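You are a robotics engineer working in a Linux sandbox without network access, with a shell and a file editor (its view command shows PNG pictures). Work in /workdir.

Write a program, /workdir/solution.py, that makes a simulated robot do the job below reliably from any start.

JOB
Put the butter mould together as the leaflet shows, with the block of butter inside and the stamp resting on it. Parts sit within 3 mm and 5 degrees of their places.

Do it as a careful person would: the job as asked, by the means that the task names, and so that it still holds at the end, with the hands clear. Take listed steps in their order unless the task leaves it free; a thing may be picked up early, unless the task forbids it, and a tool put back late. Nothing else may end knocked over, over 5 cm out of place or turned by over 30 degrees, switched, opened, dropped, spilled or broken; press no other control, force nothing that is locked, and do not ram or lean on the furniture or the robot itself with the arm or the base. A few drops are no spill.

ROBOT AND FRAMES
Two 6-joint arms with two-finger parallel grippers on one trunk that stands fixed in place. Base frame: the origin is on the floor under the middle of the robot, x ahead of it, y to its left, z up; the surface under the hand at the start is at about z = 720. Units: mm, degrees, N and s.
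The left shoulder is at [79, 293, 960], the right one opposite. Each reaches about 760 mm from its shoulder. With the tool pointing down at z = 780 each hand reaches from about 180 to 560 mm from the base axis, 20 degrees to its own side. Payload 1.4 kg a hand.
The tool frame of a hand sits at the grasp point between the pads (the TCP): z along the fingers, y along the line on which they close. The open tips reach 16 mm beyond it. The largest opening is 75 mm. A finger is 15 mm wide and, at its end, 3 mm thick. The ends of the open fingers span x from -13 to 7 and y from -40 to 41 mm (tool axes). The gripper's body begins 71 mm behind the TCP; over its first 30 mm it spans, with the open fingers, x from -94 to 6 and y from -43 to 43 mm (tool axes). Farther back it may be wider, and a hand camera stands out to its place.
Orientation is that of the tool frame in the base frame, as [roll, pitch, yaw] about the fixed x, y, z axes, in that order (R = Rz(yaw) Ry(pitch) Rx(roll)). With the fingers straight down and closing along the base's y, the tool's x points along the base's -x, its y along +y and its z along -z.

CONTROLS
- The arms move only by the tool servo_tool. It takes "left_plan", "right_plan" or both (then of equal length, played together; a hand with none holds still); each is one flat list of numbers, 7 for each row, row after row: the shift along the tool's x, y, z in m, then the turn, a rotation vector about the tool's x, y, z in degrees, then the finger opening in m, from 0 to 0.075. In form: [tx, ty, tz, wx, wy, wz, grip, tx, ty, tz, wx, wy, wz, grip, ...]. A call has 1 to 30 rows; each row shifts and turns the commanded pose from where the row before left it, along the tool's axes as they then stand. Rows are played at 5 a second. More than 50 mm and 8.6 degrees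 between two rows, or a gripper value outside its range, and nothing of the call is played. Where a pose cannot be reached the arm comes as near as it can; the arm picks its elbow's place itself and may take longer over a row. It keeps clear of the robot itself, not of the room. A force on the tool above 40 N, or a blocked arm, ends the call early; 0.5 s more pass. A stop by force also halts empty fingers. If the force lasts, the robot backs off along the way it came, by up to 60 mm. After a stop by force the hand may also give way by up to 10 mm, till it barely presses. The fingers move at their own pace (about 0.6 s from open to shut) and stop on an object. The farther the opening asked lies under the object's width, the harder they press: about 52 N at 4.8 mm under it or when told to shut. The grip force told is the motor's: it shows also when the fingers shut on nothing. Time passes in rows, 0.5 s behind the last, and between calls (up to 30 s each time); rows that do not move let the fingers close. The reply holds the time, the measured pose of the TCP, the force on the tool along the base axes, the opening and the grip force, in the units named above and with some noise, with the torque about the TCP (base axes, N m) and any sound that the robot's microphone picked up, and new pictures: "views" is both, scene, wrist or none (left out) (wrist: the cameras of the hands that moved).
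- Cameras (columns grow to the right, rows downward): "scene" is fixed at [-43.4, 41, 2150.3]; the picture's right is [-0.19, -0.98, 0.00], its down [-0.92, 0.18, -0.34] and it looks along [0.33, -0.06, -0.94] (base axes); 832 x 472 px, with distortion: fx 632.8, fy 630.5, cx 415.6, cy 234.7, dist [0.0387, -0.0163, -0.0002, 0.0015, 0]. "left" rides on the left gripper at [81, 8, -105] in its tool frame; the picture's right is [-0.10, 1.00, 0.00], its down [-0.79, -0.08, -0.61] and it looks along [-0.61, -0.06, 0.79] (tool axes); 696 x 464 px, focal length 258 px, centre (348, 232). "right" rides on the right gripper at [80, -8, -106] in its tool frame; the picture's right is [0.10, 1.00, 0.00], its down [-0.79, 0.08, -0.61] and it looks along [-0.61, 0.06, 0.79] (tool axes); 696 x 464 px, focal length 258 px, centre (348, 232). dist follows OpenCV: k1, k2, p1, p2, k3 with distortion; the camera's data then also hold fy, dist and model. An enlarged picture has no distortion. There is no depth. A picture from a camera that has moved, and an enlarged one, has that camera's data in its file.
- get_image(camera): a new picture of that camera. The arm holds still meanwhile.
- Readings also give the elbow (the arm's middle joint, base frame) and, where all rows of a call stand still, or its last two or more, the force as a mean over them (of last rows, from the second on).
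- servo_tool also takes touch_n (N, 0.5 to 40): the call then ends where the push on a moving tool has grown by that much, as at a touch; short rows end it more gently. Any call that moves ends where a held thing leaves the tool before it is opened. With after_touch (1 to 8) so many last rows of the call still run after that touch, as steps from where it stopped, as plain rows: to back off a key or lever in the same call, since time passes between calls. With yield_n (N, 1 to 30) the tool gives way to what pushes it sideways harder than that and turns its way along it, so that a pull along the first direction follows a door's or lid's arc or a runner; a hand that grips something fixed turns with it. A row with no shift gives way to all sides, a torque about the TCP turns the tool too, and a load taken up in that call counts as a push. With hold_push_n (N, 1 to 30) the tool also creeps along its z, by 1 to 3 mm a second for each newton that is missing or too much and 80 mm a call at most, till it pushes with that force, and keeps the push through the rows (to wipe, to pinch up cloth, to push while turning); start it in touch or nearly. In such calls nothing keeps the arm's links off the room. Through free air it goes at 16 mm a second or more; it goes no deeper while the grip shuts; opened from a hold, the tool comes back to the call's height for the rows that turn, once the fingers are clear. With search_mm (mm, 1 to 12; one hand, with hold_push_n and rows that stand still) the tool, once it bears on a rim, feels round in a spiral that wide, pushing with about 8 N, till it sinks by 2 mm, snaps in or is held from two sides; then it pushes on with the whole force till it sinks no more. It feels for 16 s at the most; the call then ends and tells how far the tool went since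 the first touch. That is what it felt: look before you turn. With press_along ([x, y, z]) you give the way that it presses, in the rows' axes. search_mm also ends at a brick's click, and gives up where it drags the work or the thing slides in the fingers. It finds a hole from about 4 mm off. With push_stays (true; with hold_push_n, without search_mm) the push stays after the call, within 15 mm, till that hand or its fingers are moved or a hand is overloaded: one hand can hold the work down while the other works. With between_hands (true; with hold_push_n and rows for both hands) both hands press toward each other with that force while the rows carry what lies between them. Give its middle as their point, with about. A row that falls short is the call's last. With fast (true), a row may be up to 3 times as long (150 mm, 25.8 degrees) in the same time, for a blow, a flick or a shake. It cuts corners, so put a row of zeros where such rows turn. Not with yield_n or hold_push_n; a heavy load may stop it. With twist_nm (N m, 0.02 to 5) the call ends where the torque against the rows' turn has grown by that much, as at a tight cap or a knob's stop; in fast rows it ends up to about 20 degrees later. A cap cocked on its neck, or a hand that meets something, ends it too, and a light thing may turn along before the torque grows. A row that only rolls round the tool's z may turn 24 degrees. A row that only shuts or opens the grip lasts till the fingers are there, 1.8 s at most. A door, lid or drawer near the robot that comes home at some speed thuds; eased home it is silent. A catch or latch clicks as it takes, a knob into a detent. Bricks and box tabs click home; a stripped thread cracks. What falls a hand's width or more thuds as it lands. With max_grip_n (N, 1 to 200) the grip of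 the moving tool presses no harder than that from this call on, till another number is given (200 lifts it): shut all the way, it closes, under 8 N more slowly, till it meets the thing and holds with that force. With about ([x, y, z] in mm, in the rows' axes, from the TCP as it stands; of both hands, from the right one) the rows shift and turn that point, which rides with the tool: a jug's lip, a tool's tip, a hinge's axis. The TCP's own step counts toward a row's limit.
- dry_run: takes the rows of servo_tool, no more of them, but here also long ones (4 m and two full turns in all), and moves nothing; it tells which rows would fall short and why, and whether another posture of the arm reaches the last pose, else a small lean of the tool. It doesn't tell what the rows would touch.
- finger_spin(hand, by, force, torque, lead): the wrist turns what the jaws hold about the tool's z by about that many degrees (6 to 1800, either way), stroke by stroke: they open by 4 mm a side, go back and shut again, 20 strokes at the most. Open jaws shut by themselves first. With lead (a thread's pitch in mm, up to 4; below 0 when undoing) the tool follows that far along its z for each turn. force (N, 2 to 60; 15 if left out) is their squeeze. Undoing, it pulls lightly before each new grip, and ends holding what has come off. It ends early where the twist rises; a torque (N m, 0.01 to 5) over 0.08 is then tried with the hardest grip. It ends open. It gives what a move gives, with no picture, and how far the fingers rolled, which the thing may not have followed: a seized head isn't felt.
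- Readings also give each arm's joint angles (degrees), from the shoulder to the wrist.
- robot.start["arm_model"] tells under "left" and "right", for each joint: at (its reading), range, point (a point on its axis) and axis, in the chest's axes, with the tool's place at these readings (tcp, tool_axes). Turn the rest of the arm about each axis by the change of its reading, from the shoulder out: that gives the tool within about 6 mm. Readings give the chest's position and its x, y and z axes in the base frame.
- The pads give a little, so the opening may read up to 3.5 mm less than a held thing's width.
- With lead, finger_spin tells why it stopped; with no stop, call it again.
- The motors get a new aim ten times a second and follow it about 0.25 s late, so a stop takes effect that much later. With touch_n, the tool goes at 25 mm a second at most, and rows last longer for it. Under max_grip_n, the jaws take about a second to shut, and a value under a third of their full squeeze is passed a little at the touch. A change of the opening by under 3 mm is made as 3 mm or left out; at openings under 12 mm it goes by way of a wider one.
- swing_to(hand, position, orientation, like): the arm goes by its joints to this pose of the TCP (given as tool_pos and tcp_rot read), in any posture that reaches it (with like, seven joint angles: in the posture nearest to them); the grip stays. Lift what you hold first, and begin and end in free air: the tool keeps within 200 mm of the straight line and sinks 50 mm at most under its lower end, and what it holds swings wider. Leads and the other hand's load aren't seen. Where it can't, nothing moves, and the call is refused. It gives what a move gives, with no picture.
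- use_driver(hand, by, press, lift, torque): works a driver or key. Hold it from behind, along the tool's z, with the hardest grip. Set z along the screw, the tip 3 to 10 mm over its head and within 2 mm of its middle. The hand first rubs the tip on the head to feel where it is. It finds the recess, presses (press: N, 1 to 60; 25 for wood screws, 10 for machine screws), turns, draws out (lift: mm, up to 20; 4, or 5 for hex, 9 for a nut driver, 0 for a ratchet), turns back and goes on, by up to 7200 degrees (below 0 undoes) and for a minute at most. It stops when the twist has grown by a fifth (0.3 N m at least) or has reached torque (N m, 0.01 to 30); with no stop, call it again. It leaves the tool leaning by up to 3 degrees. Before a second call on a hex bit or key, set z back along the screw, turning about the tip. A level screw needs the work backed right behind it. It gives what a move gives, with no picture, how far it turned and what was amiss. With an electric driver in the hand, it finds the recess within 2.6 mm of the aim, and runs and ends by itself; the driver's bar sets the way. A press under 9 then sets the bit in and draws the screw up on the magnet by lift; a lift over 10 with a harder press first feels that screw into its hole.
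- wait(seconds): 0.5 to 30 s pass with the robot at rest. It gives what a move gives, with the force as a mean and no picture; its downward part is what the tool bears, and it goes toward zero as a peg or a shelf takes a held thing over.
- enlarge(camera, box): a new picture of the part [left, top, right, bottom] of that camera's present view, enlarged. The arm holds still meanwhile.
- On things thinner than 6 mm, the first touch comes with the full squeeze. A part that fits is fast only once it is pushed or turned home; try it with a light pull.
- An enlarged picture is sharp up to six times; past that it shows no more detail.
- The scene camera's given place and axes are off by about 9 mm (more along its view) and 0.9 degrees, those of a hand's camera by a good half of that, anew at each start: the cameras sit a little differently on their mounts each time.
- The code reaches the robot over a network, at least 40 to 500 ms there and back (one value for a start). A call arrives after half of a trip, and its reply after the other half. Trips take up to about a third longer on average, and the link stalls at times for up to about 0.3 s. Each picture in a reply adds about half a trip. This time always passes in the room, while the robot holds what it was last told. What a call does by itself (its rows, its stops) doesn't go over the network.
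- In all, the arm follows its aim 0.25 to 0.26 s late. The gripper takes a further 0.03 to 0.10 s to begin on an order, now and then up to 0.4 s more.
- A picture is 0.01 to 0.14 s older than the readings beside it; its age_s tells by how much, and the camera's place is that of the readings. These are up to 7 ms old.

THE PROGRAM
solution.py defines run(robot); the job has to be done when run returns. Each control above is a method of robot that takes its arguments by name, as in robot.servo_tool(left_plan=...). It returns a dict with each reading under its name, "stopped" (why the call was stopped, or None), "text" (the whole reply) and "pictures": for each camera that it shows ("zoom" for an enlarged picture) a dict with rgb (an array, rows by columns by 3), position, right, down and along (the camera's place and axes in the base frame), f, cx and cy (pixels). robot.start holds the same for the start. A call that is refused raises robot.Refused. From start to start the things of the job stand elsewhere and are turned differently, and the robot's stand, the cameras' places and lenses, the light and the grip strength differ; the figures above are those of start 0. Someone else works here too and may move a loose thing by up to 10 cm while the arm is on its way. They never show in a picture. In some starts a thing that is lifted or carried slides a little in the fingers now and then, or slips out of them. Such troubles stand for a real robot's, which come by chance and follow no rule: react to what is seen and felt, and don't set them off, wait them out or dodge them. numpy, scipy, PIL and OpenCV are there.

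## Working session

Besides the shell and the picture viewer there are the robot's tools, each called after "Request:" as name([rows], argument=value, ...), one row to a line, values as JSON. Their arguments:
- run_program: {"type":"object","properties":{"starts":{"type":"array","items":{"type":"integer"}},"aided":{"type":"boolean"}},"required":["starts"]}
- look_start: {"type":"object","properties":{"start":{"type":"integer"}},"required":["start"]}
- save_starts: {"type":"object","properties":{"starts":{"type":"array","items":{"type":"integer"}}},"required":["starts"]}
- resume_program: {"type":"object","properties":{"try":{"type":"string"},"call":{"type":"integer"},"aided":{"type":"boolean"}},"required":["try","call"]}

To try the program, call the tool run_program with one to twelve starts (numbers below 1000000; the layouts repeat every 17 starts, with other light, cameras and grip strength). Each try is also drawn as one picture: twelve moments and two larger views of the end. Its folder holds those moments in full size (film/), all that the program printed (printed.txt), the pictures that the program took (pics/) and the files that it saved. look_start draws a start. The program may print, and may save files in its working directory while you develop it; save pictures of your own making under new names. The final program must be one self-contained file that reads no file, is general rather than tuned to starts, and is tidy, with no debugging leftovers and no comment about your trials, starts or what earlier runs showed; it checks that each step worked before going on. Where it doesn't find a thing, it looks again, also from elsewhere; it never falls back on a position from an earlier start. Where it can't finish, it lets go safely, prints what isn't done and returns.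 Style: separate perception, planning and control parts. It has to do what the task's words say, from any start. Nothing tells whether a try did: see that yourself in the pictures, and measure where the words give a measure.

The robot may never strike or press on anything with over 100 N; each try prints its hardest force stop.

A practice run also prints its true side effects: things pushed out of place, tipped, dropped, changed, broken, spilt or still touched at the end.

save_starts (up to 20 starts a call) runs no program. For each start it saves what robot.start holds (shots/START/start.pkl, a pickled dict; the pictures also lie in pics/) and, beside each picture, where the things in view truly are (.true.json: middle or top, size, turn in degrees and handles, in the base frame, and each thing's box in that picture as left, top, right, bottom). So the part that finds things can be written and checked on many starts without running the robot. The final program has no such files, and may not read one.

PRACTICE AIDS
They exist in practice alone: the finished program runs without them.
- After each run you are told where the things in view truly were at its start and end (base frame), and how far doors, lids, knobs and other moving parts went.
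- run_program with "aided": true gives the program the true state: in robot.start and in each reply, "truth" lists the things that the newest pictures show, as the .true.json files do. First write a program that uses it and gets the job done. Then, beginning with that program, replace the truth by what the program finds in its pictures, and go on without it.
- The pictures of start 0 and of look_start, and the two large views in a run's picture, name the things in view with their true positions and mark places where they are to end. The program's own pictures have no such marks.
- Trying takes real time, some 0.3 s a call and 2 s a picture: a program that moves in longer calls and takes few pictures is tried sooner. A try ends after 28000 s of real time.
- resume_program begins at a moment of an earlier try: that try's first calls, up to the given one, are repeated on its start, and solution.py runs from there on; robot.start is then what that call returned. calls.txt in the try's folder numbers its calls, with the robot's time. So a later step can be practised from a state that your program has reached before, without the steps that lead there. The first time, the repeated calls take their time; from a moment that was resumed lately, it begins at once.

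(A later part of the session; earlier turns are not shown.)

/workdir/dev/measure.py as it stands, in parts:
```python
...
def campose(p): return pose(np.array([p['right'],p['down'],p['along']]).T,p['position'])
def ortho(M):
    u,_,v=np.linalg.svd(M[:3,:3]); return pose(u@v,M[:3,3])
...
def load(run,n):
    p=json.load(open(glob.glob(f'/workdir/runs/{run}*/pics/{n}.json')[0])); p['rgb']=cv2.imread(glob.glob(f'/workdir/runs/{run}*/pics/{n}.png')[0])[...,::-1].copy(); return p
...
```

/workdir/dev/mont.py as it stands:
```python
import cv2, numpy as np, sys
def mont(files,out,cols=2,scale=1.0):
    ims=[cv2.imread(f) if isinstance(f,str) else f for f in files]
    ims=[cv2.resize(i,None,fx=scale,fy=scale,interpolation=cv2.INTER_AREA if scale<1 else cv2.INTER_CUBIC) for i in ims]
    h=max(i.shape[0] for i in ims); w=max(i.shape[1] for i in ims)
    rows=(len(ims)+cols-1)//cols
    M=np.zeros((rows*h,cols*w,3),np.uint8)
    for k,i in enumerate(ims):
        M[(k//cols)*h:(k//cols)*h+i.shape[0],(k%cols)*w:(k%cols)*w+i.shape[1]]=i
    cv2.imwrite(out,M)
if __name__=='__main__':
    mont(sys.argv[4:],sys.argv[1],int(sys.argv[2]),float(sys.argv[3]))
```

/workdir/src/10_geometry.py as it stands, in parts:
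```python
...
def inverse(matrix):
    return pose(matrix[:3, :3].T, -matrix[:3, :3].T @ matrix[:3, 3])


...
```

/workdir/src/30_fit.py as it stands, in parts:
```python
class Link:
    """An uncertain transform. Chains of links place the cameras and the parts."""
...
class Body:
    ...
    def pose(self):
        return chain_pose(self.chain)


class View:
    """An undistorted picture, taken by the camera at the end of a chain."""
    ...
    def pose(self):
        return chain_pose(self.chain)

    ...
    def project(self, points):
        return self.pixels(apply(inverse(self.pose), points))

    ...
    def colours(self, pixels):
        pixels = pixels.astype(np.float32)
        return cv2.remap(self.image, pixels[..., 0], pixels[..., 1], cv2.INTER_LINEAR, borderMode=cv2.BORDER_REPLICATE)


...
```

View /workdir/dev/m1.png

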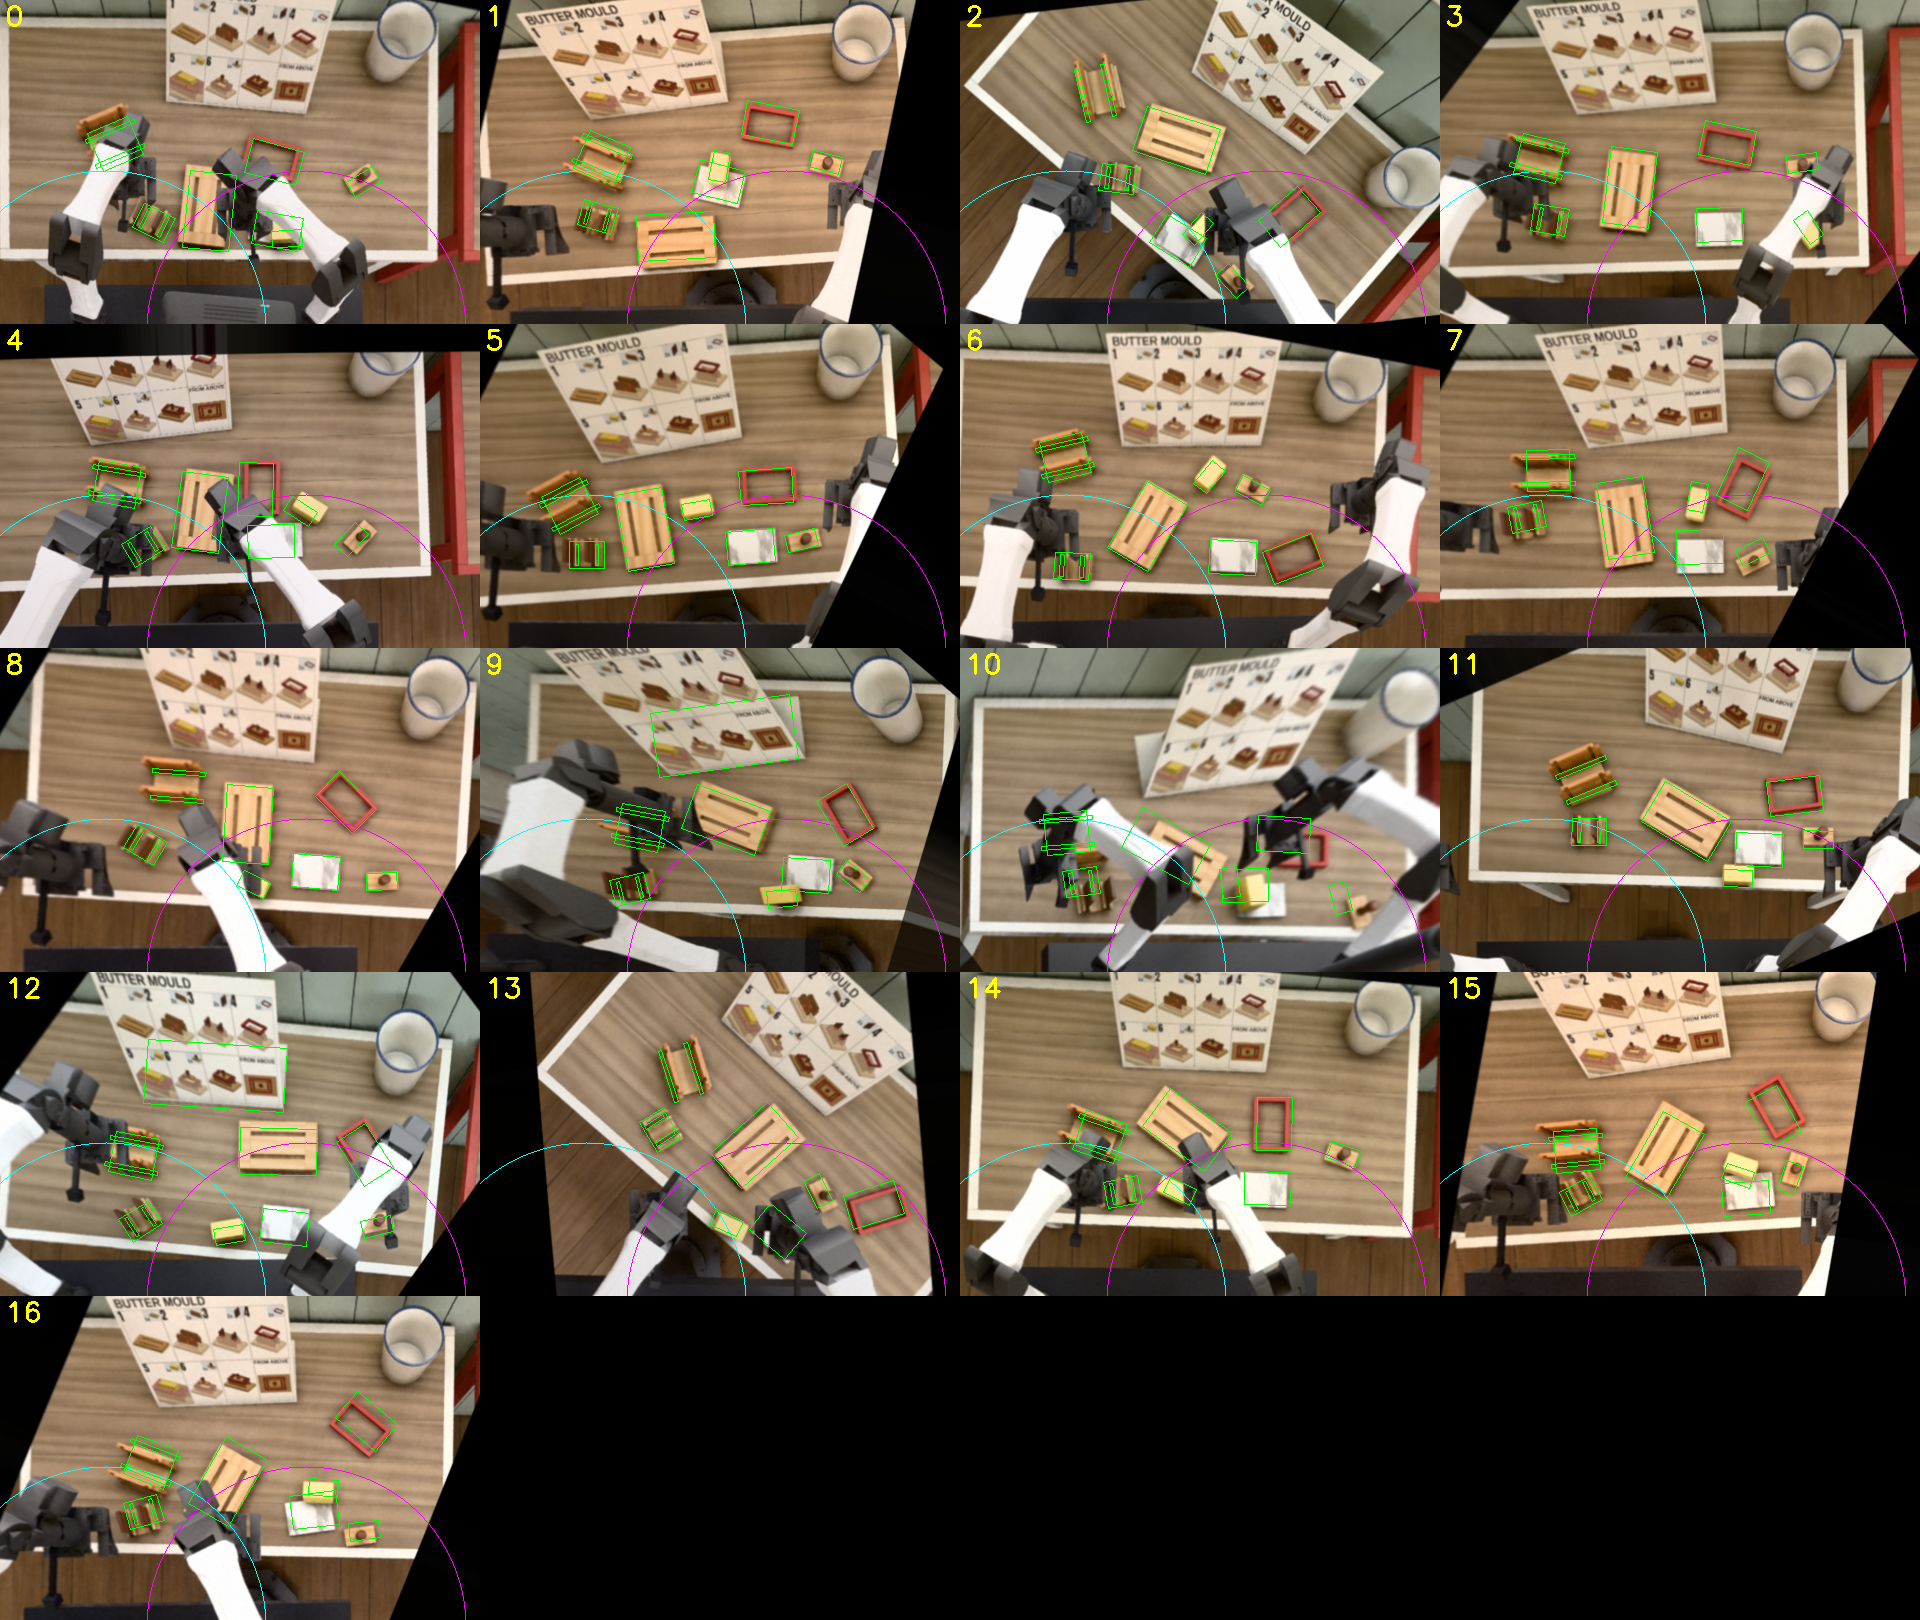

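```bash
cd /workdir/dev && python3 - <<'E'
from measure import *
exec(open('/workdir/src/30_fit.py').read())
from mont import mont
S=pickle.load(open(glob.glob('../runs/007*/shots.pkl')[0],'rb'))
def rpose(r,h): return pose(Rotation.from_euler('xyz',r[h+'_tcp_rot'],degrees=True).as_matrix(),r[h+'_tool_pos'])
for h in('left','right'):
    Ms=[]
    for s in range(17):
        d=pickle.load(open(f'../shots/{s}/start.pkl','rb')); Ms.append(inverse(rpose(d,h))@ortho(campose(d['pictures'][h])))
    print(h,np.round(np.mean(Ms,0),4).tolist(),np.std(Ms,0)[:3,3])
phis=np.arange(-29,-50,-1.0); sl=np.arange(-.58,.5,.0005); out={}
for s in S[12:15]:
    p=s['zoom']; M=inverse(rpose(s['r'],'left'))@ortho(campose(p)); v=View(p,[Link(M)]); o=s['r']['left_grip_width']
    for ph in phis:
        X=M[:3,3]+100*np.c_[sl*0+np.sin(np.radians(ph)),sl,sl*0+np.cos(np.radians(ph))]
        c=v.colours(v.project(X)[None])[0].max(1); dark=c<50
        e=np.flatnonzero(dark[1:]!=dark[:-1]); r=[]
        for i in e:
            w=slice(max(i-8,0),i+9); g=np.abs(np.gradient(c[w]))**2; r.append((g*sl[w]).sum()/g.sum())
        out.setdefault(ph,[]).append((o,r))
print(M[:3,3])
for ph,L in out.items():
    if all(len(r)==4 for o,r in L):
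        o=np.array([a for a,_ in L])/2; R=np.array([r for _,r in L]); row=[]
        for k in range(4):
            sg=-1 if k<2 else 1; a,b=np.polyfit(sg*o,R[:,k],1); rho=1/a; row.append([M[0,3]+rho*np.sin(np.radians(ph)),sg*(b*rho+M[1,3]),M[2,3]+rho*np.cos(np.radians(ph))])
        print(ph,*[np.round(r,1) for r in row])
    else: print(ph,[len(r) for o,r in L])
E
```

```text
left [[-0.0972, -0.7871, -0.6092, 78.6568], [0.9953, -0.077, -0.0593, 7.9574], [-0.0002, -0.6121, 0.7908, -105.4494], [0.0, 0.0, 0.0, 1.0]] [0.48 0.12 0.31]
right [[0.0977, -0.7871, -0.609, 78.4382], [0.9952, 0.0772, 0.0599, -6.5138], [-0.0001, -0.612, 0.7909, -107.0105], [0.0, 0.0, 0.0, 1.0]] [0.16 0.14 0.16]
[  78.62    8.08 -105.27]
-29.0 [0, 0, 0]
-30.0 [0, 0, 0]
-31.0 [0, 0, 0]
-32.0 [ 5.   3.9 12.6] [ 5.2  0.8 12.2] [ 3.3 -0.9 15.2] [ 4.3  2.1 13.7]
-33.0 [4.6 5.  8.7] [4.8 1.1 8.4] [ 4.8 -1.   8.4] [4.2 3.  9.4]
-34.0 [4.6 5.8 4.5] [3.5 1.6 6.2] [ 5.  -1.1  3.9] [4.3 3.7 4.9]
-35.0 [4.6 6.5 0.4] [-4.1  4.3 12.8] [ 5.7 -1.2 -1.1] [4.3 4.4 0.9]
-36.0 [6, 4, 4]
-37.0 [ 4.6  7.8 -7.1] [-31.6  14.7  41. ] [ 4.6 -0.4 -7. ] [ 4.2  5.8 -6.6]
-38.0 [6, 4, 4]
-39.0 [  4.8   9.7 -14.2] [-44.4  19.8  46.6] [-3.5  0.9 -3.9] [  4.9   7.5 -14.2]
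-40.0 [6, 4, 4]
-41.0 [  4.9  12.3 -20.4] [-30.9  11.4  20.7] [-25.5   4.   14.6] [  4.4  10.3 -19.9]
-42.0 [5, 6, 6]
-43.0 [4, 6, 6]
-44.0 [  4.6  15.9 -28.7] [-22.9   3.   -0.2] [-38.6   6.4  16.1] [  4.5  13.9 -28.5]
-45.0 [5, 6, 5]
-46.0 [5, 4, 4]
-47.0 [5, 4, 4]
-48.0 [7, 4, 4]
-49.0 [ 249.5 -130.7 -253.8] [ 130.9  -37.9 -150.7] [-54.1   9.8  10.1] [ 2053.8  -746.3 -1822.3]
```

```bash
cd /workdir && ls -la . src dev runs
```

```text
.:
total 44
drwxr-xr-x  8 agent agent 4096 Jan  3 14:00 .
drwxr-xr-x 22 root  root  4096 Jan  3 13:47 ..
drwxr-xr-x  2 agent agent 4096 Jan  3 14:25 dev
drwxr-xr-x  2 agent agent 4096 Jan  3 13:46 pics
drwxr-xr-x  8 agent agent 4096 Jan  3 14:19 runs
drwxr-xr-x 19 agent agent 4096 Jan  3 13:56 shots
-rw-r--r--  1 agent agent 6521 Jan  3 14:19 solution.py
drwxr-xr-x  2 agent agent 4096 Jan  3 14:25 src
drwxr-xr-x  3 agent agent 4096 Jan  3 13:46 start0

dev:
total 6196
drwxr-xr-x 2 agent agent    4096 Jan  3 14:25 .
drwxr-xr-x 8 agent agent    4096 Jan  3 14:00 ..
-rw-r--r-- 1 agent agent    2834 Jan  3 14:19 basic.py
-rw-r--r-- 1 agent agent    3835 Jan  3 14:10 kb.py
-rw-r--r-- 1 agent agent    1767 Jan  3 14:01 kin.py
-rw-r--r-- 1 agent agent 3720688 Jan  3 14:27 m1.png
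-rw-r--r-- 1 agent agent 2580006 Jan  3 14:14 m2.png
-rw-r--r-- 1 agent agent    2255 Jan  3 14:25 meas1.py
-rw-r--r-- 1 agent agent    4347 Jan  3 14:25 measure.py
-rw-r--r-- 1 agent agent     629 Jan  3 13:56 mont.py
-rw-r--r-- 1 agent agent     250 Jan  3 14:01 truth.py

runs:
total 32
drwxr-xr-x 8 agent agent 4096 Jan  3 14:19 .
drwxr-xr-x 8 agent agent 4096 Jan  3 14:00 ..
drwxr-xr-x 3 agent agent 4096 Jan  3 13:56 002_start1
drwxr-xr-x 4 agent agent 4096 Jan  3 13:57 003_start6
drwxr-xr-x 4 agent agent 4096 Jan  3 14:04 004_start5
drwxr-xr-x 4 agent agent 4096 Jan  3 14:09 005_start5
drwxr-xr-x 4 agent agent 4096 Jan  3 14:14 006_start5
drwxr-xr-x 4 agent agent 4096 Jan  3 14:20 007_start5

src:
total 32
drwxr-xr-x 2 agent agent  4096 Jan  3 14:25 .
drwxr-xr-x 8 agent agent  4096 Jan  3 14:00 ..
-rw-r--r-- 1 agent agent   124 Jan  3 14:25 00_head.py
-rw-r--r-- 1 agent agent  2947 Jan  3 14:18 10_geometry.py
-rw-r--r-- 1 agent agent  2936 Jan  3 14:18 20_shape.py
-rw-r--r-- 1 agent agent 11818 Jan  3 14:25 30_fit.py
```

```bash
cd /workdir && cat src/00_head.py src/10_geometry.py src/20_shape.py
```

```text
import functools
import itertools
import math

import cv2
import numpy as np
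from scipy.spatial.transform import Rotation


# ----------------------------------------------------------------------------
# Geometry
# ----------------------------------------------------------------------------

def pose(rotation=None, position=(0, 0, 0)):
    """A 4 x 4 rigid transform."""
    matrix = np.eye(4)
    if rotation is not None:
        matrix[:3, :3] = rotation
    matrix[:3, 3] = position
    return matrix


def shift(x=0.0, y=0.0, z=0.0):
    return pose(None, (x, y, z))


def turn(axis, degrees):
    """A turn about the x, y or z axis."""
    i, j = {"x": (1, 2), "y": (2, 0), "z": (0, 1)}[axis]
    cos, sin = math.cos(math.radians(degrees)), math.sin(math.radians(degrees))
    matrix = np.eye(4)
    matrix[i, i], matrix[i, j], matrix[j, i], matrix[j, j] = cos, -sin, sin, cos
    return matrix


def inverse(matrix):
    return pose(matrix[:3, :3].T, -matrix[:3, :3].T @ matrix[:3, 3])


def apply(matrix, points):
    return np.asarray(points, float) @ matrix[:3, :3].T + matrix[:3, 3]


def from_twist(twist):
    """The transform of a shift (mm) and a rotation vector (degrees)."""
    return pose(cv2.Rodrigues(np.radians(np.asarray(twist[3:], float)))[0], twist[:3])


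def to_twist(matrix):
    return np.r_[matrix[:3, 3], Rotation.from_matrix(matrix[:3, :3]).as_rotvec(degrees=True)]


def adjoint(matrix):
    """Carries small twists from the frame `matrix` to the frame it is given in."""
    x, y, z = np.radians(matrix[:3, 3])
    result = np.zeros((6, 6))
    result[:3, :3] = result[3:, 3:] = matrix[:3, :3]
    result[:3, 3:] = np.array([[0, -z, y], [z, 0, -x], [-y, x, 0]]) @ matrix[:3, :3]
    return result


def between(start, end, fraction):
    return start @ from_twist(to_twist(inverse(start) @ end) * fraction)


def heading(matrix):
    return math.degrees(math.atan2(matrix[1, 0], matrix[0, 0]))


def tilt(matrix):
    return math.degrees(math.acos(np.clip(matrix[2, 2], -1, 1)))


def box(x, y, z):
    """A box from its three (low, high) ranges; a single number is a centred width."""
    return np.array([(-r / 2, r / 2) if np.isscalar(r) else sorted(r) for r in (x, y, z)], float).T


def box_corners(boxes):
    picks = np.array(list(itertools.product((0, 1), repeat=3)))
    return np.asarray(boxes)[..., picks, [0, 1, 2]]


def box_distance(boxes, points):
    """The distance of each point from the nearest box (negative inside)."""
    beyond = np.maximum(boxes[:, 0] - points[:, None], points[:, None] - boxes[:, 1])
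    outside = np.linalg.norm(np.maximum(beyond, 0), axis=2)
    return (outside + np.minimum(beyond.max(axis=2), 0)).min(axis=1)


def rays_blocked(boxes, eye, points):
    """Which of the sight lines from `eye` to `points` pass through a box."""
    step = points - eye
    step[np.abs(step) < 1e-9] = 1e-9
    ends = (boxes - eye)[None] / step[:, None, None]
    enter, leave = ends.min(axis=2).max(axis=2), ends.max(axis=2).min(axis=2)
    return ((enter < leave) & (enter < 1) & (leave > 0)).any(axis=1)


class Shape:
    """A solid made of boxes, with points sampled along its edges."""

    def __init__(self, boxes, colour, extras=(), radius=0.0, spacing=4.0):
        self.boxes = np.array(boxes)
        self.solid = np.array(list(boxes) + list(extras))
        self.colour, self.radius = colour, radius
        self.corners = box_corners(self.solid).reshape(-1, 3)
        samples = [sample for axis in range(3) for sample in self._edges_along(axis, spacing)]
        self.points, self.along, self.face_a, self.face_b, self.convex, self.edge = (
            np.array(column) for column in zip(*samples))
        self.edge = np.unique(self.edge, axis=0, return_inverse=True)[1].ravel()

    def _edges_along(self, axis, spacing):
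        """Where one, or three, of the four quadrants round a grid line are solid, it is an edge."""
        along, across, upward = np.roll(np.eye(3), -axis, axis=0)
        cuts = [np.unique(self.boxes @ direction) for direction in (along, across, upward)]
        signs = np.array([(1, 1), (1, -1), (-1, 1), (-1, -1)])
        for b, c in itertools.product(cuts[1], cuts[2]):
            origin = b * across + c * upward
            probes = origin + 0.01 * signs @ np.array([across, upward])
            spans = [(low, high, tuple(box_distance(self.boxes, probes + along * (low + high) / 2) < 0))
                     for low, high in zip(cuts[0], cuts[0][1:])]
            for filled, run in itertools.groupby(spans, key=lambda span: span[2]):
                if sum(filled) not in (1, 3):
                    continue
                run, convex = list(run), sum(filled) == 1
                low, high = run[0][0] + self.radius + 1, run[-1][1] - self.radius - 1
                out = -signs[filled.index(True)] if convex else signs[filled.index(False)]
                count = max(2, round((high - low) / spacing))
                for t in low + (np.arange(count) + 0.5) / count * (high - low):
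                    yield origin + t * along, along, out[0] * across, out[1] * upward, convex, (axis, b, c, low)

    def edges_from(self, eye):
        """The edge samples that face `eye`: their indices, their places, and which are outline."""
        rays = eye - self.points
        front_a, front_b = (rays * self.face_a).sum(1) > 0, (rays * self.face_b).sum(1) > 0
        facing = np.where(self.convex, front_a | front_b, front_a & front_b)
        outline, points = front_a != front_b, self.points
        if self.radius:
            bisector = self.face_a + self.face_b
            sideways = np.cross(rays, self.along)
            sideways *= np.sign((sideways * bisector).sum(1, keepdims=True))
            normal = np.where(outline[:, None], sideways, bisector)
            normal /= np.linalg.norm(normal, axis=1, keepdims=True) + 1e-9
            points = points + self.radius * (normal - bisector)
        index = np.flatnonzero(facing)
        return index, points[index], outline[index]
```

```bash
cd /workdir && cat src/30_fit.py
```

```text
class Link:
    """An uncertain transform. Chains of links place the cameras and the parts."""

    def __init__(self, value):
        self.value, self.slots = value, None

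    def matrix(self):
        return self.value

    def basis(self):
        """The twist, in the link's own frame, for a unit change of each parameter."""
        return np.eye(6)

    def moved(self, value, change):
        return value @ from_twist(change)


def chain_pose(chain):
    return functools.reduce(np.matmul, (link.matrix() for link in chain))


class Belief:
    """The joint uncertainty of all links (an error-state Kalman filter)."""

    def __init__(self):
        self.links, self.covariance = [], np.zeros((0, 0))

    def add(self, link, spread):
        link.slots = slice(6 * len(self.links), 6 * len(self.links) + 6)
        self.links.append(link)
        self.covariance = np.pad(self.covariance, (0, 6))
        self.loosen(link, spread)
        return link

    def loosen(self, link, spread):
        self.covariance[link.slots, link.slots] += np.diag(np.square(spread))

    def reset(self, link, value, spread):
        link.value = value
        self.covariance[link.slots, :] = self.covariance[:, link.slots] = 0
        self.loosen(link, spread)

    def save(self):
        return [link.value for link in self.links], self.covariance.copy()

    def restore(self, saved, change=None):
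        self.covariance = saved[1].copy()
        for link, value in zip(self.links, saved[0]):
            link.value = value if change is None else link.moved(value, change[link.slots])

    def jacobian(self, chain):
        """How the end of a chain twists (robot's frame) with every parameter."""
        result, frame = np.zeros((6, len(self.covariance))), np.eye(4)
        for link in chain:
            frame = frame @ link.matrix()
            result[:, link.slots] += adjoint(frame) @ link.basis()
        return result

    def spread(self, chain, other):
        """The standard deviations of one chain's end against another's, in its own frame."""
        relative = adjoint(inverse(chain_pose(chain))) @ (self.jacobian(chain) - self.jacobian(other))
        return np.sqrt(np.diag(relative @ self.covariance @ relative.T))


class Body:
    """A shape at the end of a chain of links."""

    def __init__(self, name, shape, link):
        self.name, self.shape, self.link, self.parent = name, shape, link, None

    @property
    def chain(self):
        return (self.parent.chain if self.parent else []) + [self.link]

    @property
    def pose(self):
        return chain_pose(self.chain)


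class View:
    """An undistorted picture, taken by the camera at the end of a chain."""

    def __init__(self, picture, chain):
        self.chain, rgb = chain, np.ascontiguousarray(picture["rgb"])
        self.focal = np.array([picture["f"], picture.get("fy", picture["f"])], float)
        self.centre = np.array([picture["cx"], picture["cy"]], float) - 0.5
        if np.any(picture.get("dist", 0)):
            matrix = np.vstack([np.c_[np.diag(self.focal), self.centre], (0, 0, 1)])
            rgb = cv2.undistort(rgb, matrix, np.array(picture["dist"], float))
        self.size = np.array(rgb.shape[1::-1])
        self.image = cv2.GaussianBlur(rgb.astype(np.float32), (0, 0), 0.7)

    @property
    def pose(self):
        return chain_pose(self.chain)

    def pixels(self, in_camera):
        return in_camera[..., :2] / np.maximum(in_camera[..., 2:], 1) * self.focal + self.centre

    def project(self, points):
        return self.pixels(apply(inverse(self.pose), points))

    def shows(self, pixels, margin=0):
        return ((pixels >= margin) & (pixels <= self.size - 1 - margin)).all(axis=-1)

    def on_plane(self, pixels, height):
        camera = self.pose
        rays = np.c_[(pixels - self.centre) / self.focal, np.ones(len(pixels))] @ camera[:3, :3].T
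        return camera[:3, 3] + rays * ((height - camera[2, 3]) / np.minimum(rays[:, 2:], -1e-3))

    def colours(self, pixels):
        pixels = pixels.astype(np.float32)
        return cv2.remap(self.image, pixels[..., 0], pixels[..., 1], cv2.INTER_LINEAR, borderMode=cv2.BORDER_REPLICATE)


def hidden(points, eye, solids):
    """Which points are behind one of the solids, each a pose and its boxes."""
    result = np.zeros(len(points), bool)
    for frame, boxes in solids:
        local = inverse(frame)
        ends, start = apply(local, points), apply(local, eye)
        hull = np.array([[boxes[:, 0].min(axis=0), boxes[:, 1].max(axis=0)]])
        suspects = np.flatnonzero(~result & rays_blocked(hull, start, ends))
        if len(suspects):
            result[suspects] = rays_blocked(boxes, start, ends[suspects])
    return result


class EdgeSamples:
    """The visible edge points of some bodies, and how they move across their edges in a picture."""

    def __init__(self, belief, view, bodies, solids):
        camera, camera_jacobian = view.pose, belief.jacobian(view.chain)
        parts = [self._of_body(view, camera, body, solids, belief.jacobian(body.chain) - camera_jacobian)
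                 for body in bodies]
        self.owner = np.concatenate([np.full(len(part[0]), i) for i, part in enumerate(parts)])
        self.pixel, self.normal, self.jacobian, self.outline, self.noise = map(np.concatenate, zip(*parts))

    @staticmethod
    def _of_body(view, camera, body, solids, twist_jacobian):
        shape, frame, eye = body.shape, body.pose, camera[:3, 3]
        to_camera = inverse(camera) @ frame
        index, points, outline = shape.edges_from(apply(inverse(frame), eye))
        outward = (shape.face_a + shape.face_b)[index]
        keep = view.shows(view.pixels(apply(to_camera, points)), 3) & (outline | (shape.radius == 0))
        keep[keep] = ~hidden(apply(frame, (shape.points[index] + 0.05 * outward)[keep]), eye, solids)
        index, points, outline, outward = index[keep], points[keep], outline[keep], outward[keep]
        seen = apply(to_camera, points)
        pixel = view.pixels(seen)
        tangent = view.pixels(apply(to_camera, points + 0.1 * shape.along[index])) - pixel
        normal = tangent[:, ::-1] * (1, -1) / (np.linalg.norm(tangent, axis=1, keepdims=True) + 1e-9)
        beside = view.pixels(apply(to_camera, points + 0.1 * outward)) - pixel
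        normal *= np.where((beside * normal).sum(1) < 0, -1, 1)[:, None]
        slope = normal * view.focal / seen[:, 2:]
        gradient = np.c_[slope, -(slope * seen[:, :2]).sum(1) / seen[:, 2]]
        by_twist = np.c_[gradient, np.radians(np.cross(seen, gradient))]
        # The samples of one edge share its error, so each counts for less the more there are.
        shared = 0.15 ** 2 + ((0.08 + 0.1 * shape.radius) * view.focal[0] / seen[:, 2]) ** 2
        noise = 0.4 ** 2 + shared * np.bincount(shape.edge[index], minlength=1)[shape.edge[index]]
        return pixel, normal, by_twist @ adjoint(inverse(camera)) @ twist_jacobian, outline, noise

    def peaks(self, view, reach, step):
        """Strengths and exact offsets of the picture's edges on a line across each sample."""
        offsets = step * np.arange(-math.ceil(reach / step) - 2, math.ceil(reach / step) + 3)
        line = self.pixel[:, None] + offsets[None, :, None] * self.normal[:, None]
        tangent = self.normal[:, None, ::-1] * (1, -1)
        profile = sum(view.colours(line + t * tangent) for t in (-1.5, 0, 1.5)) / 3
        contrast = np.linalg.norm(profile[:, 2:] - profile[:, :-2], axis=2) / (2 * step)
        contrast /= 25 + profile[:, 1:-1].mean(axis=2)
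        before, here, after = contrast[:, :-2], contrast[:, 1:-1], contrast[:, 2:]
        is_peak = (here > before) & (here >= after) & view.shows(line[:, 2:-2], 1)
        strength = is_peak * np.clip((here - 0.015) / 0.06, 0, 1)
        exact = offsets[2:-2] + is_peak * step * 0.5 * (before - after) / np.minimum(before - 2 * here + after, -1e-9)
        return strength.astype(np.float32), exact.astype(np.float32)


def search_edges(samples, view, root, rng):
    """Tries many shifts that the belief allows and lets each slide to the nearest edges; gives the best."""
    left, scale, right = np.linalg.svd(samples.jacobian @ root, full_matrices=False)
    count = len(samples.pixel)
    rank = int(np.clip((scale > 0.3 * math.sqrt(count)).sum(), 1, 12))
    motion = (left[:, :rank] * scale[:rank]).astype(np.float32)
    typical = np.percentile(np.linalg.norm(motion, axis=1), 70)
    strength, exact = samples.peaks(view, np.clip(3 * typical + 4, 6, 150), 1.0)
    strength *= np.where(samples.outline, 1.0, 0.6)[:, None].astype(np.float32)
    middle, rows = strength.shape[1] // 2, np.arange(count)
    products = (motion[:, :, None] * motion[:, None, :]).reshape(count, -1)
    guesses = rng.normal(size=(int(np.clip(60 * typical, 40, 900)), rank)).astype(np.float32)
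    guesses[0] = 0
    evidence = min(0.3, 60 / count)
    for width in np.geomspace(max(1.2, 0.3 * typical), 1.2, 5):
        kernel = np.exp(-0.5 * (np.arange(-math.ceil(3 * width), math.ceil(3 * width) + 1) / width) ** 2)[None]
        mass, moment = (cv2.filter2D(a, -1, kernel, borderType=cv2.BORDER_CONSTANT) for a in (strength, strength * exact))
        target, trust = moment / np.maximum(mass, 1e-4), mass / (mass + 0.3)
        for _ in range(3):
            cells = np.clip(np.rint(guesses @ motion.T).astype(int) + middle, 0, 2 * middle)
            weights = trust[rows, cells] * (evidence / width ** 2)
            normal = (weights @ products).reshape(-1, rank, rank) + np.eye(rank)
            guesses = np.linalg.solve(normal, ((weights * target[rows, cells]) @ motion)[..., None])[..., 0].astype(np.float32)
        cells = np.clip(np.rint(guesses @ motion.T).astype(int) + middle, 0, 2 * middle)
        score = 2 * evidence * trust[rows, cells].sum(axis=1) - 0.5 * (guesses ** 2).sum(axis=1)
        guesses = guesses[np.argsort(-score)[:max(20, len(guesses) // 2)]]
    return guesses[0] @ right[:rank]


def fit_edges(belief, view, bodies, solids, rng):
    """Updates the belief so that the bodies' edges lie on the picture's.

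    Returns, for each body, the share of its visible edges that the picture bears out, and their number of samples.
    """
    prior = belief.save()
    values, vectors = np.linalg.eigh(belief.covariance)
    root = vectors * np.sqrt(np.maximum(values, 0))
    change = np.zeros(len(root))
    for stage, reach in enumerate((None, 5, 3, 2, 1.5)):
        samples = EdgeSamples(belief, view, bodies, solids())
        if len(samples.pixel) < 12:
            belief.restore(prior)
            return [(0.0, 0)] * len(bodies)
        if reach is None:
            change = search_edges(samples, view, root, rng)
        else:
            strength, exact = samples.peaks(view, reach, 0.5)
            best = (strength * np.exp(-0.5 * (exact / (0.6 * reach)) ** 2)).argmax(axis=1)
            strength, offset = (a[np.arange(len(best)), best] for a in (strength, exact))
            motion, step = samples.jacobian @ root, np.zeros(len(root))
            for _ in range(3):
                miss = offset - motion @ step
                weights = strength / samples.noise / (1 + (miss / (0.3 * reach)) ** 2) ** 2
                information = (motion.T * weights) @ motion + np.eye(len(root))
                step = np.linalg.solve(information, motion.T @ (weights * offset) - change)
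            change = change + step
        belief.restore(prior, root @ change)
    belief.covariance = root @ np.linalg.solve(information, root.T)
    borne_out = (strength > 0.15) & (np.abs(offset - motion @ step) < 1.0)
    counts = np.where(samples.outline, 1.0, 0.3 + 0.7 * borne_out)
    owned = [samples.owner == i for i in range(len(bodies))]
    return [(borne_out[own].sum() / max(counts[own].sum(), 1), int(own.sum())) for own in owned]
```

```bash
cd /workdir && cat dev/kin.py dev/basic.py dev/truth.py dev/mont.py
```

```text
import numpy as np, math
def rx(a): a=math.radians(a); c,s=math.cos(a),math.sin(a); return np.array([[1,0,0],[0,c,-s],[0,s,c]])
def ry(a): a=math.radians(a); c,s=math.cos(a),math.sin(a); return np.array([[c,0,s],[0,1,0],[-s,0,c]])
def rz(a): a=math.radians(a); c,s=math.cos(a),math.sin(a); return np.array([[c,-s,0],[s,c,0],[0,0,1]])
def T(R=np.eye(3),p=(0,0,0)):
    M=np.eye(4); M[:3,:3]=R; M[:3,3]=p; return M
L1,L2,L3,OFF,BEND=264.0,252.25,74.0,20.0,13.76
TOOL=np.array([44.0,0,166.27])
LO=np.array([-148,-88,2,-88,2,-118.]); HI=np.array([173,118,175,88,178,118.])
def fk(h,q):
    s=1 if h=='right' else -1
    A=rz(s*q[0]); a2=math.radians(q[1]); a3=math.radians(q[1]+q[2]-BEND); a5=q[1]+q[2]+q[3]
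    r=OFF+L1*math.sin(a2)+L2*math.sin(a3)+L3*math.sin(math.radians(a5)); z=L1*math.cos(a2)+L2*math.cos(a3)+L3*math.cos(math.radians(a5))
    R=A@ry(a5)@rx(s*(q[4]-90))@rz(s*q[5])
    return T(R,np.array([60,-s*300,960])+A@[r,0,z]+R@TOOL)
def ik(h,M):
    s=1 if h=='right' else -1
    R=M[:3,:3]; W=M[:3,3]-R@TOOL-np.array([60,-s*300,960])
    az=math.degrees(math.atan2(W[1],W[0])); B=rz(-az)@R
    a5=math.degrees(math.atan2(B[0,2],B[2,2]))%360
    lat=-math.degrees(math.asin(np.clip(B[1,2],-1,1)))
    C=rx(-lat)@ry(-a5)@B; roll=math.degrees(math.atan2(C[1,0],C[0,0]))
    r=math.hypot(W[0],W[1])-OFF-L3*math.sin(math.radians(a5)); z=W[2]-L3*math.cos(math.radians(a5))
    d=math.hypot(r,z); c=(d*d-L1*L1-L2*L2)/(2*L1*L2)
    if abs(c)>1: return None
    e=math.acos(c); a2=math.degrees(math.atan2(r,z)-math.atan2(L2*math.sin(e),L1+L2*math.cos(e)))
    q4=math.degrees(e)+BEND
    return np.array([s*az,a2,q4,a5-a2-q4,90+s*lat,s*roll])
def ok(q,m=3,elbow=30): return q is not None and np.all(q>LO+m) and np.all(q<HI-m) and q[2]>elbow
DOWN=np.diag([-1.,1,-1])
from scipy.spatial.transform import Rotation as Ro
import pickle
def pose_of(r,h): return T(Ro.from_euler('xyz',r[h+'_tcp_rot'],degrees=True).as_matrix(),r[h+'_tool_pos'])
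def rows_between(A,B,grip,step=40,turn=7,n=None):
    d=np.linalg.norm(B[:3,3]-A[:3,3]); w=Ro.from_matrix(A[:3,:3].T@B[:3,:3]).as_rotvec(degrees=True)
    n=n or max(1,int(np.ceil(max(d/step,np.linalg.norm(w)/turn))))
    out=[];P=A
    for i in range(1,n+1):
        Q=T(A[:3,:3]@Ro.from_rotvec(w*i/n,degrees=True).as_matrix(),A[:3,3]+(B[:3,3]-A[:3,3])*i/n)
        D=np.linalg.inv(P)@Q
        out.append(list(D[:3,3]/1000)+list(Ro.from_matrix(D[:3,:3]).as_rotvec(degrees=True))+[grip/1000]); P=Q
    return out
class A:
    def __init__(s,robot,h): s.robot=robot; s.h=h; s.cmd=pose_of(robot.start,h); s.grip=75; s.r=robot.start; s.log=[]
    def play(s,rows,**k):
        for i in range(0,len(rows),30):
            s.r=s.robot.servo_tool(**{s.h+'_plan':[float(v) for r in rows[i:i+30] for v in r]},**k)
        s.log.append((s.cmd.copy(),{a:b for a,b in s.r.items() if a!='pictures'}))
        return s.r
    def go(s,B,n=None,still=0,**k):
        rows=rows_between(s.cmd,B,s.grip,n=n)+[[0]*6+[s.grip/1000]]*still; s.cmd=B.copy(); return s.play(rows,**k)
    def pose(s): return pose_of(s.r,s.h)
    def err(s):
        P=s.pose(); return np.r_[P[:3,3]-s.cmd[:3,3],Ro.from_matrix(P[:3,:3]@s.cmd[:3,:3].T).as_rotvec(degrees=True)]
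np.set_printoptions(precision=2,suppress=True,linewidth=200)
def qread(r,h):
    from scipy.optimize import least_squares
    P=pose_of(r,h); q0=np.delete(r[h+'_joint angles'],2); s=1 if h=='right' else -1
    def res(q):
        M=fk(h,q); a=math.radians(q[1]); e=np.array([60,-s*300,960])+rz(s*q[0])@[OFF+L1*math.sin(a),0,L1*math.cos(a)]
        return np.r_[(M[:3,3]-P[:3,3])/0.07,Ro.from_matrix(M[:3,:3]@P[:3,:3].T).as_rotvec(degrees=True)/0.03,(q-q0)/0.03,(e-r[h+'_elbow'])/0.07]
    return least_squares(res,q0).x
def goq(a,qs,**k):
    rows=[]
    for q in qs:
        B=fk(a.h,q); rows+=rows_between(a.cmd,B,a.grip); a.cmd=B
    return a.play(rows,**k)
def project(p,X):
    R=np.array([p['right'],p['down'],p['along']]); c=(np.atleast_2d(X)-p['position'])@R.T
    return c[:,:2]/c[:,2:]*p['f']+[p['cx'],p['cy']]
def corners(t,m=0):
    s=np.array(t['size'])/2+m
    return np.array([rz(t['yaw'])@(s*[a,b,c])+t['centre'] for a in(-1,1) for b in(-1,1) for c in(-1,1)])
def goj(a,B,**k):
    q0,q1=ik(a.h,a.cmd),ik(a.h,B); n=1
    while True:
        Ps=[fk(a.h,q0+(q1-q0)*i/n) for i in range(n+1)]
        if all(len(rows_between(p,q,0))==1 for p,q in zip(Ps,Ps[1:])): break
        n+=1
    rows=[r for p,q in zip(Ps,Ps[1:]) for r in rows_between(p,q,a.grip)]+[[0]*6+[a.grip/1000]]*2; a.cmd=B.copy(); r=a.play(rows,**k)
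    for l in r['text'].split('\n'):
        if 'reach' in l or r['stopped']: print(l)
    return r
import json
def things(s):
    T={}
    for c in ['scene','left','right']:
        for t in json.load(open(f'/workdir/shots/{s}/pics/000_{c}.true.json'))['things']:
            T[(t['name'],tuple(t['centre']))]=t
    return [T[k] for k in sorted(T)]
import cv2, numpy as np, sys
def mont(files,out,cols=2,scale=1.0):
    ims=[cv2.imread(f) if isinstance(f,str) else f for f in files]
    ims=[cv2.resize(i,None,fx=scale,fy=scale,interpolation=cv2.INTER_AREA if scale<1 else cv2.INTER_CUBIC) for i in ims]
    h=max(i.shape[0] for i in ims); w=max(i.shape[1] for i in ims)
    rows=(len(ims)+cols-1)//cols
    M=np.zeros((rows*h,cols*w,3),np.uint8)
    for k,i in enumerate(ims):
        M[(k//cols)*h:(k//cols)*h+i.shape[0],(k%cols)*w:(k%cols)*w+i.shape[1]]=i
    cv2.imwrite(out,M)
if __name__=='__main__':
    mont(sys.argv[4:],sys.argv[1],int(sys.argv[2]),float(sys.argv[3]))
```

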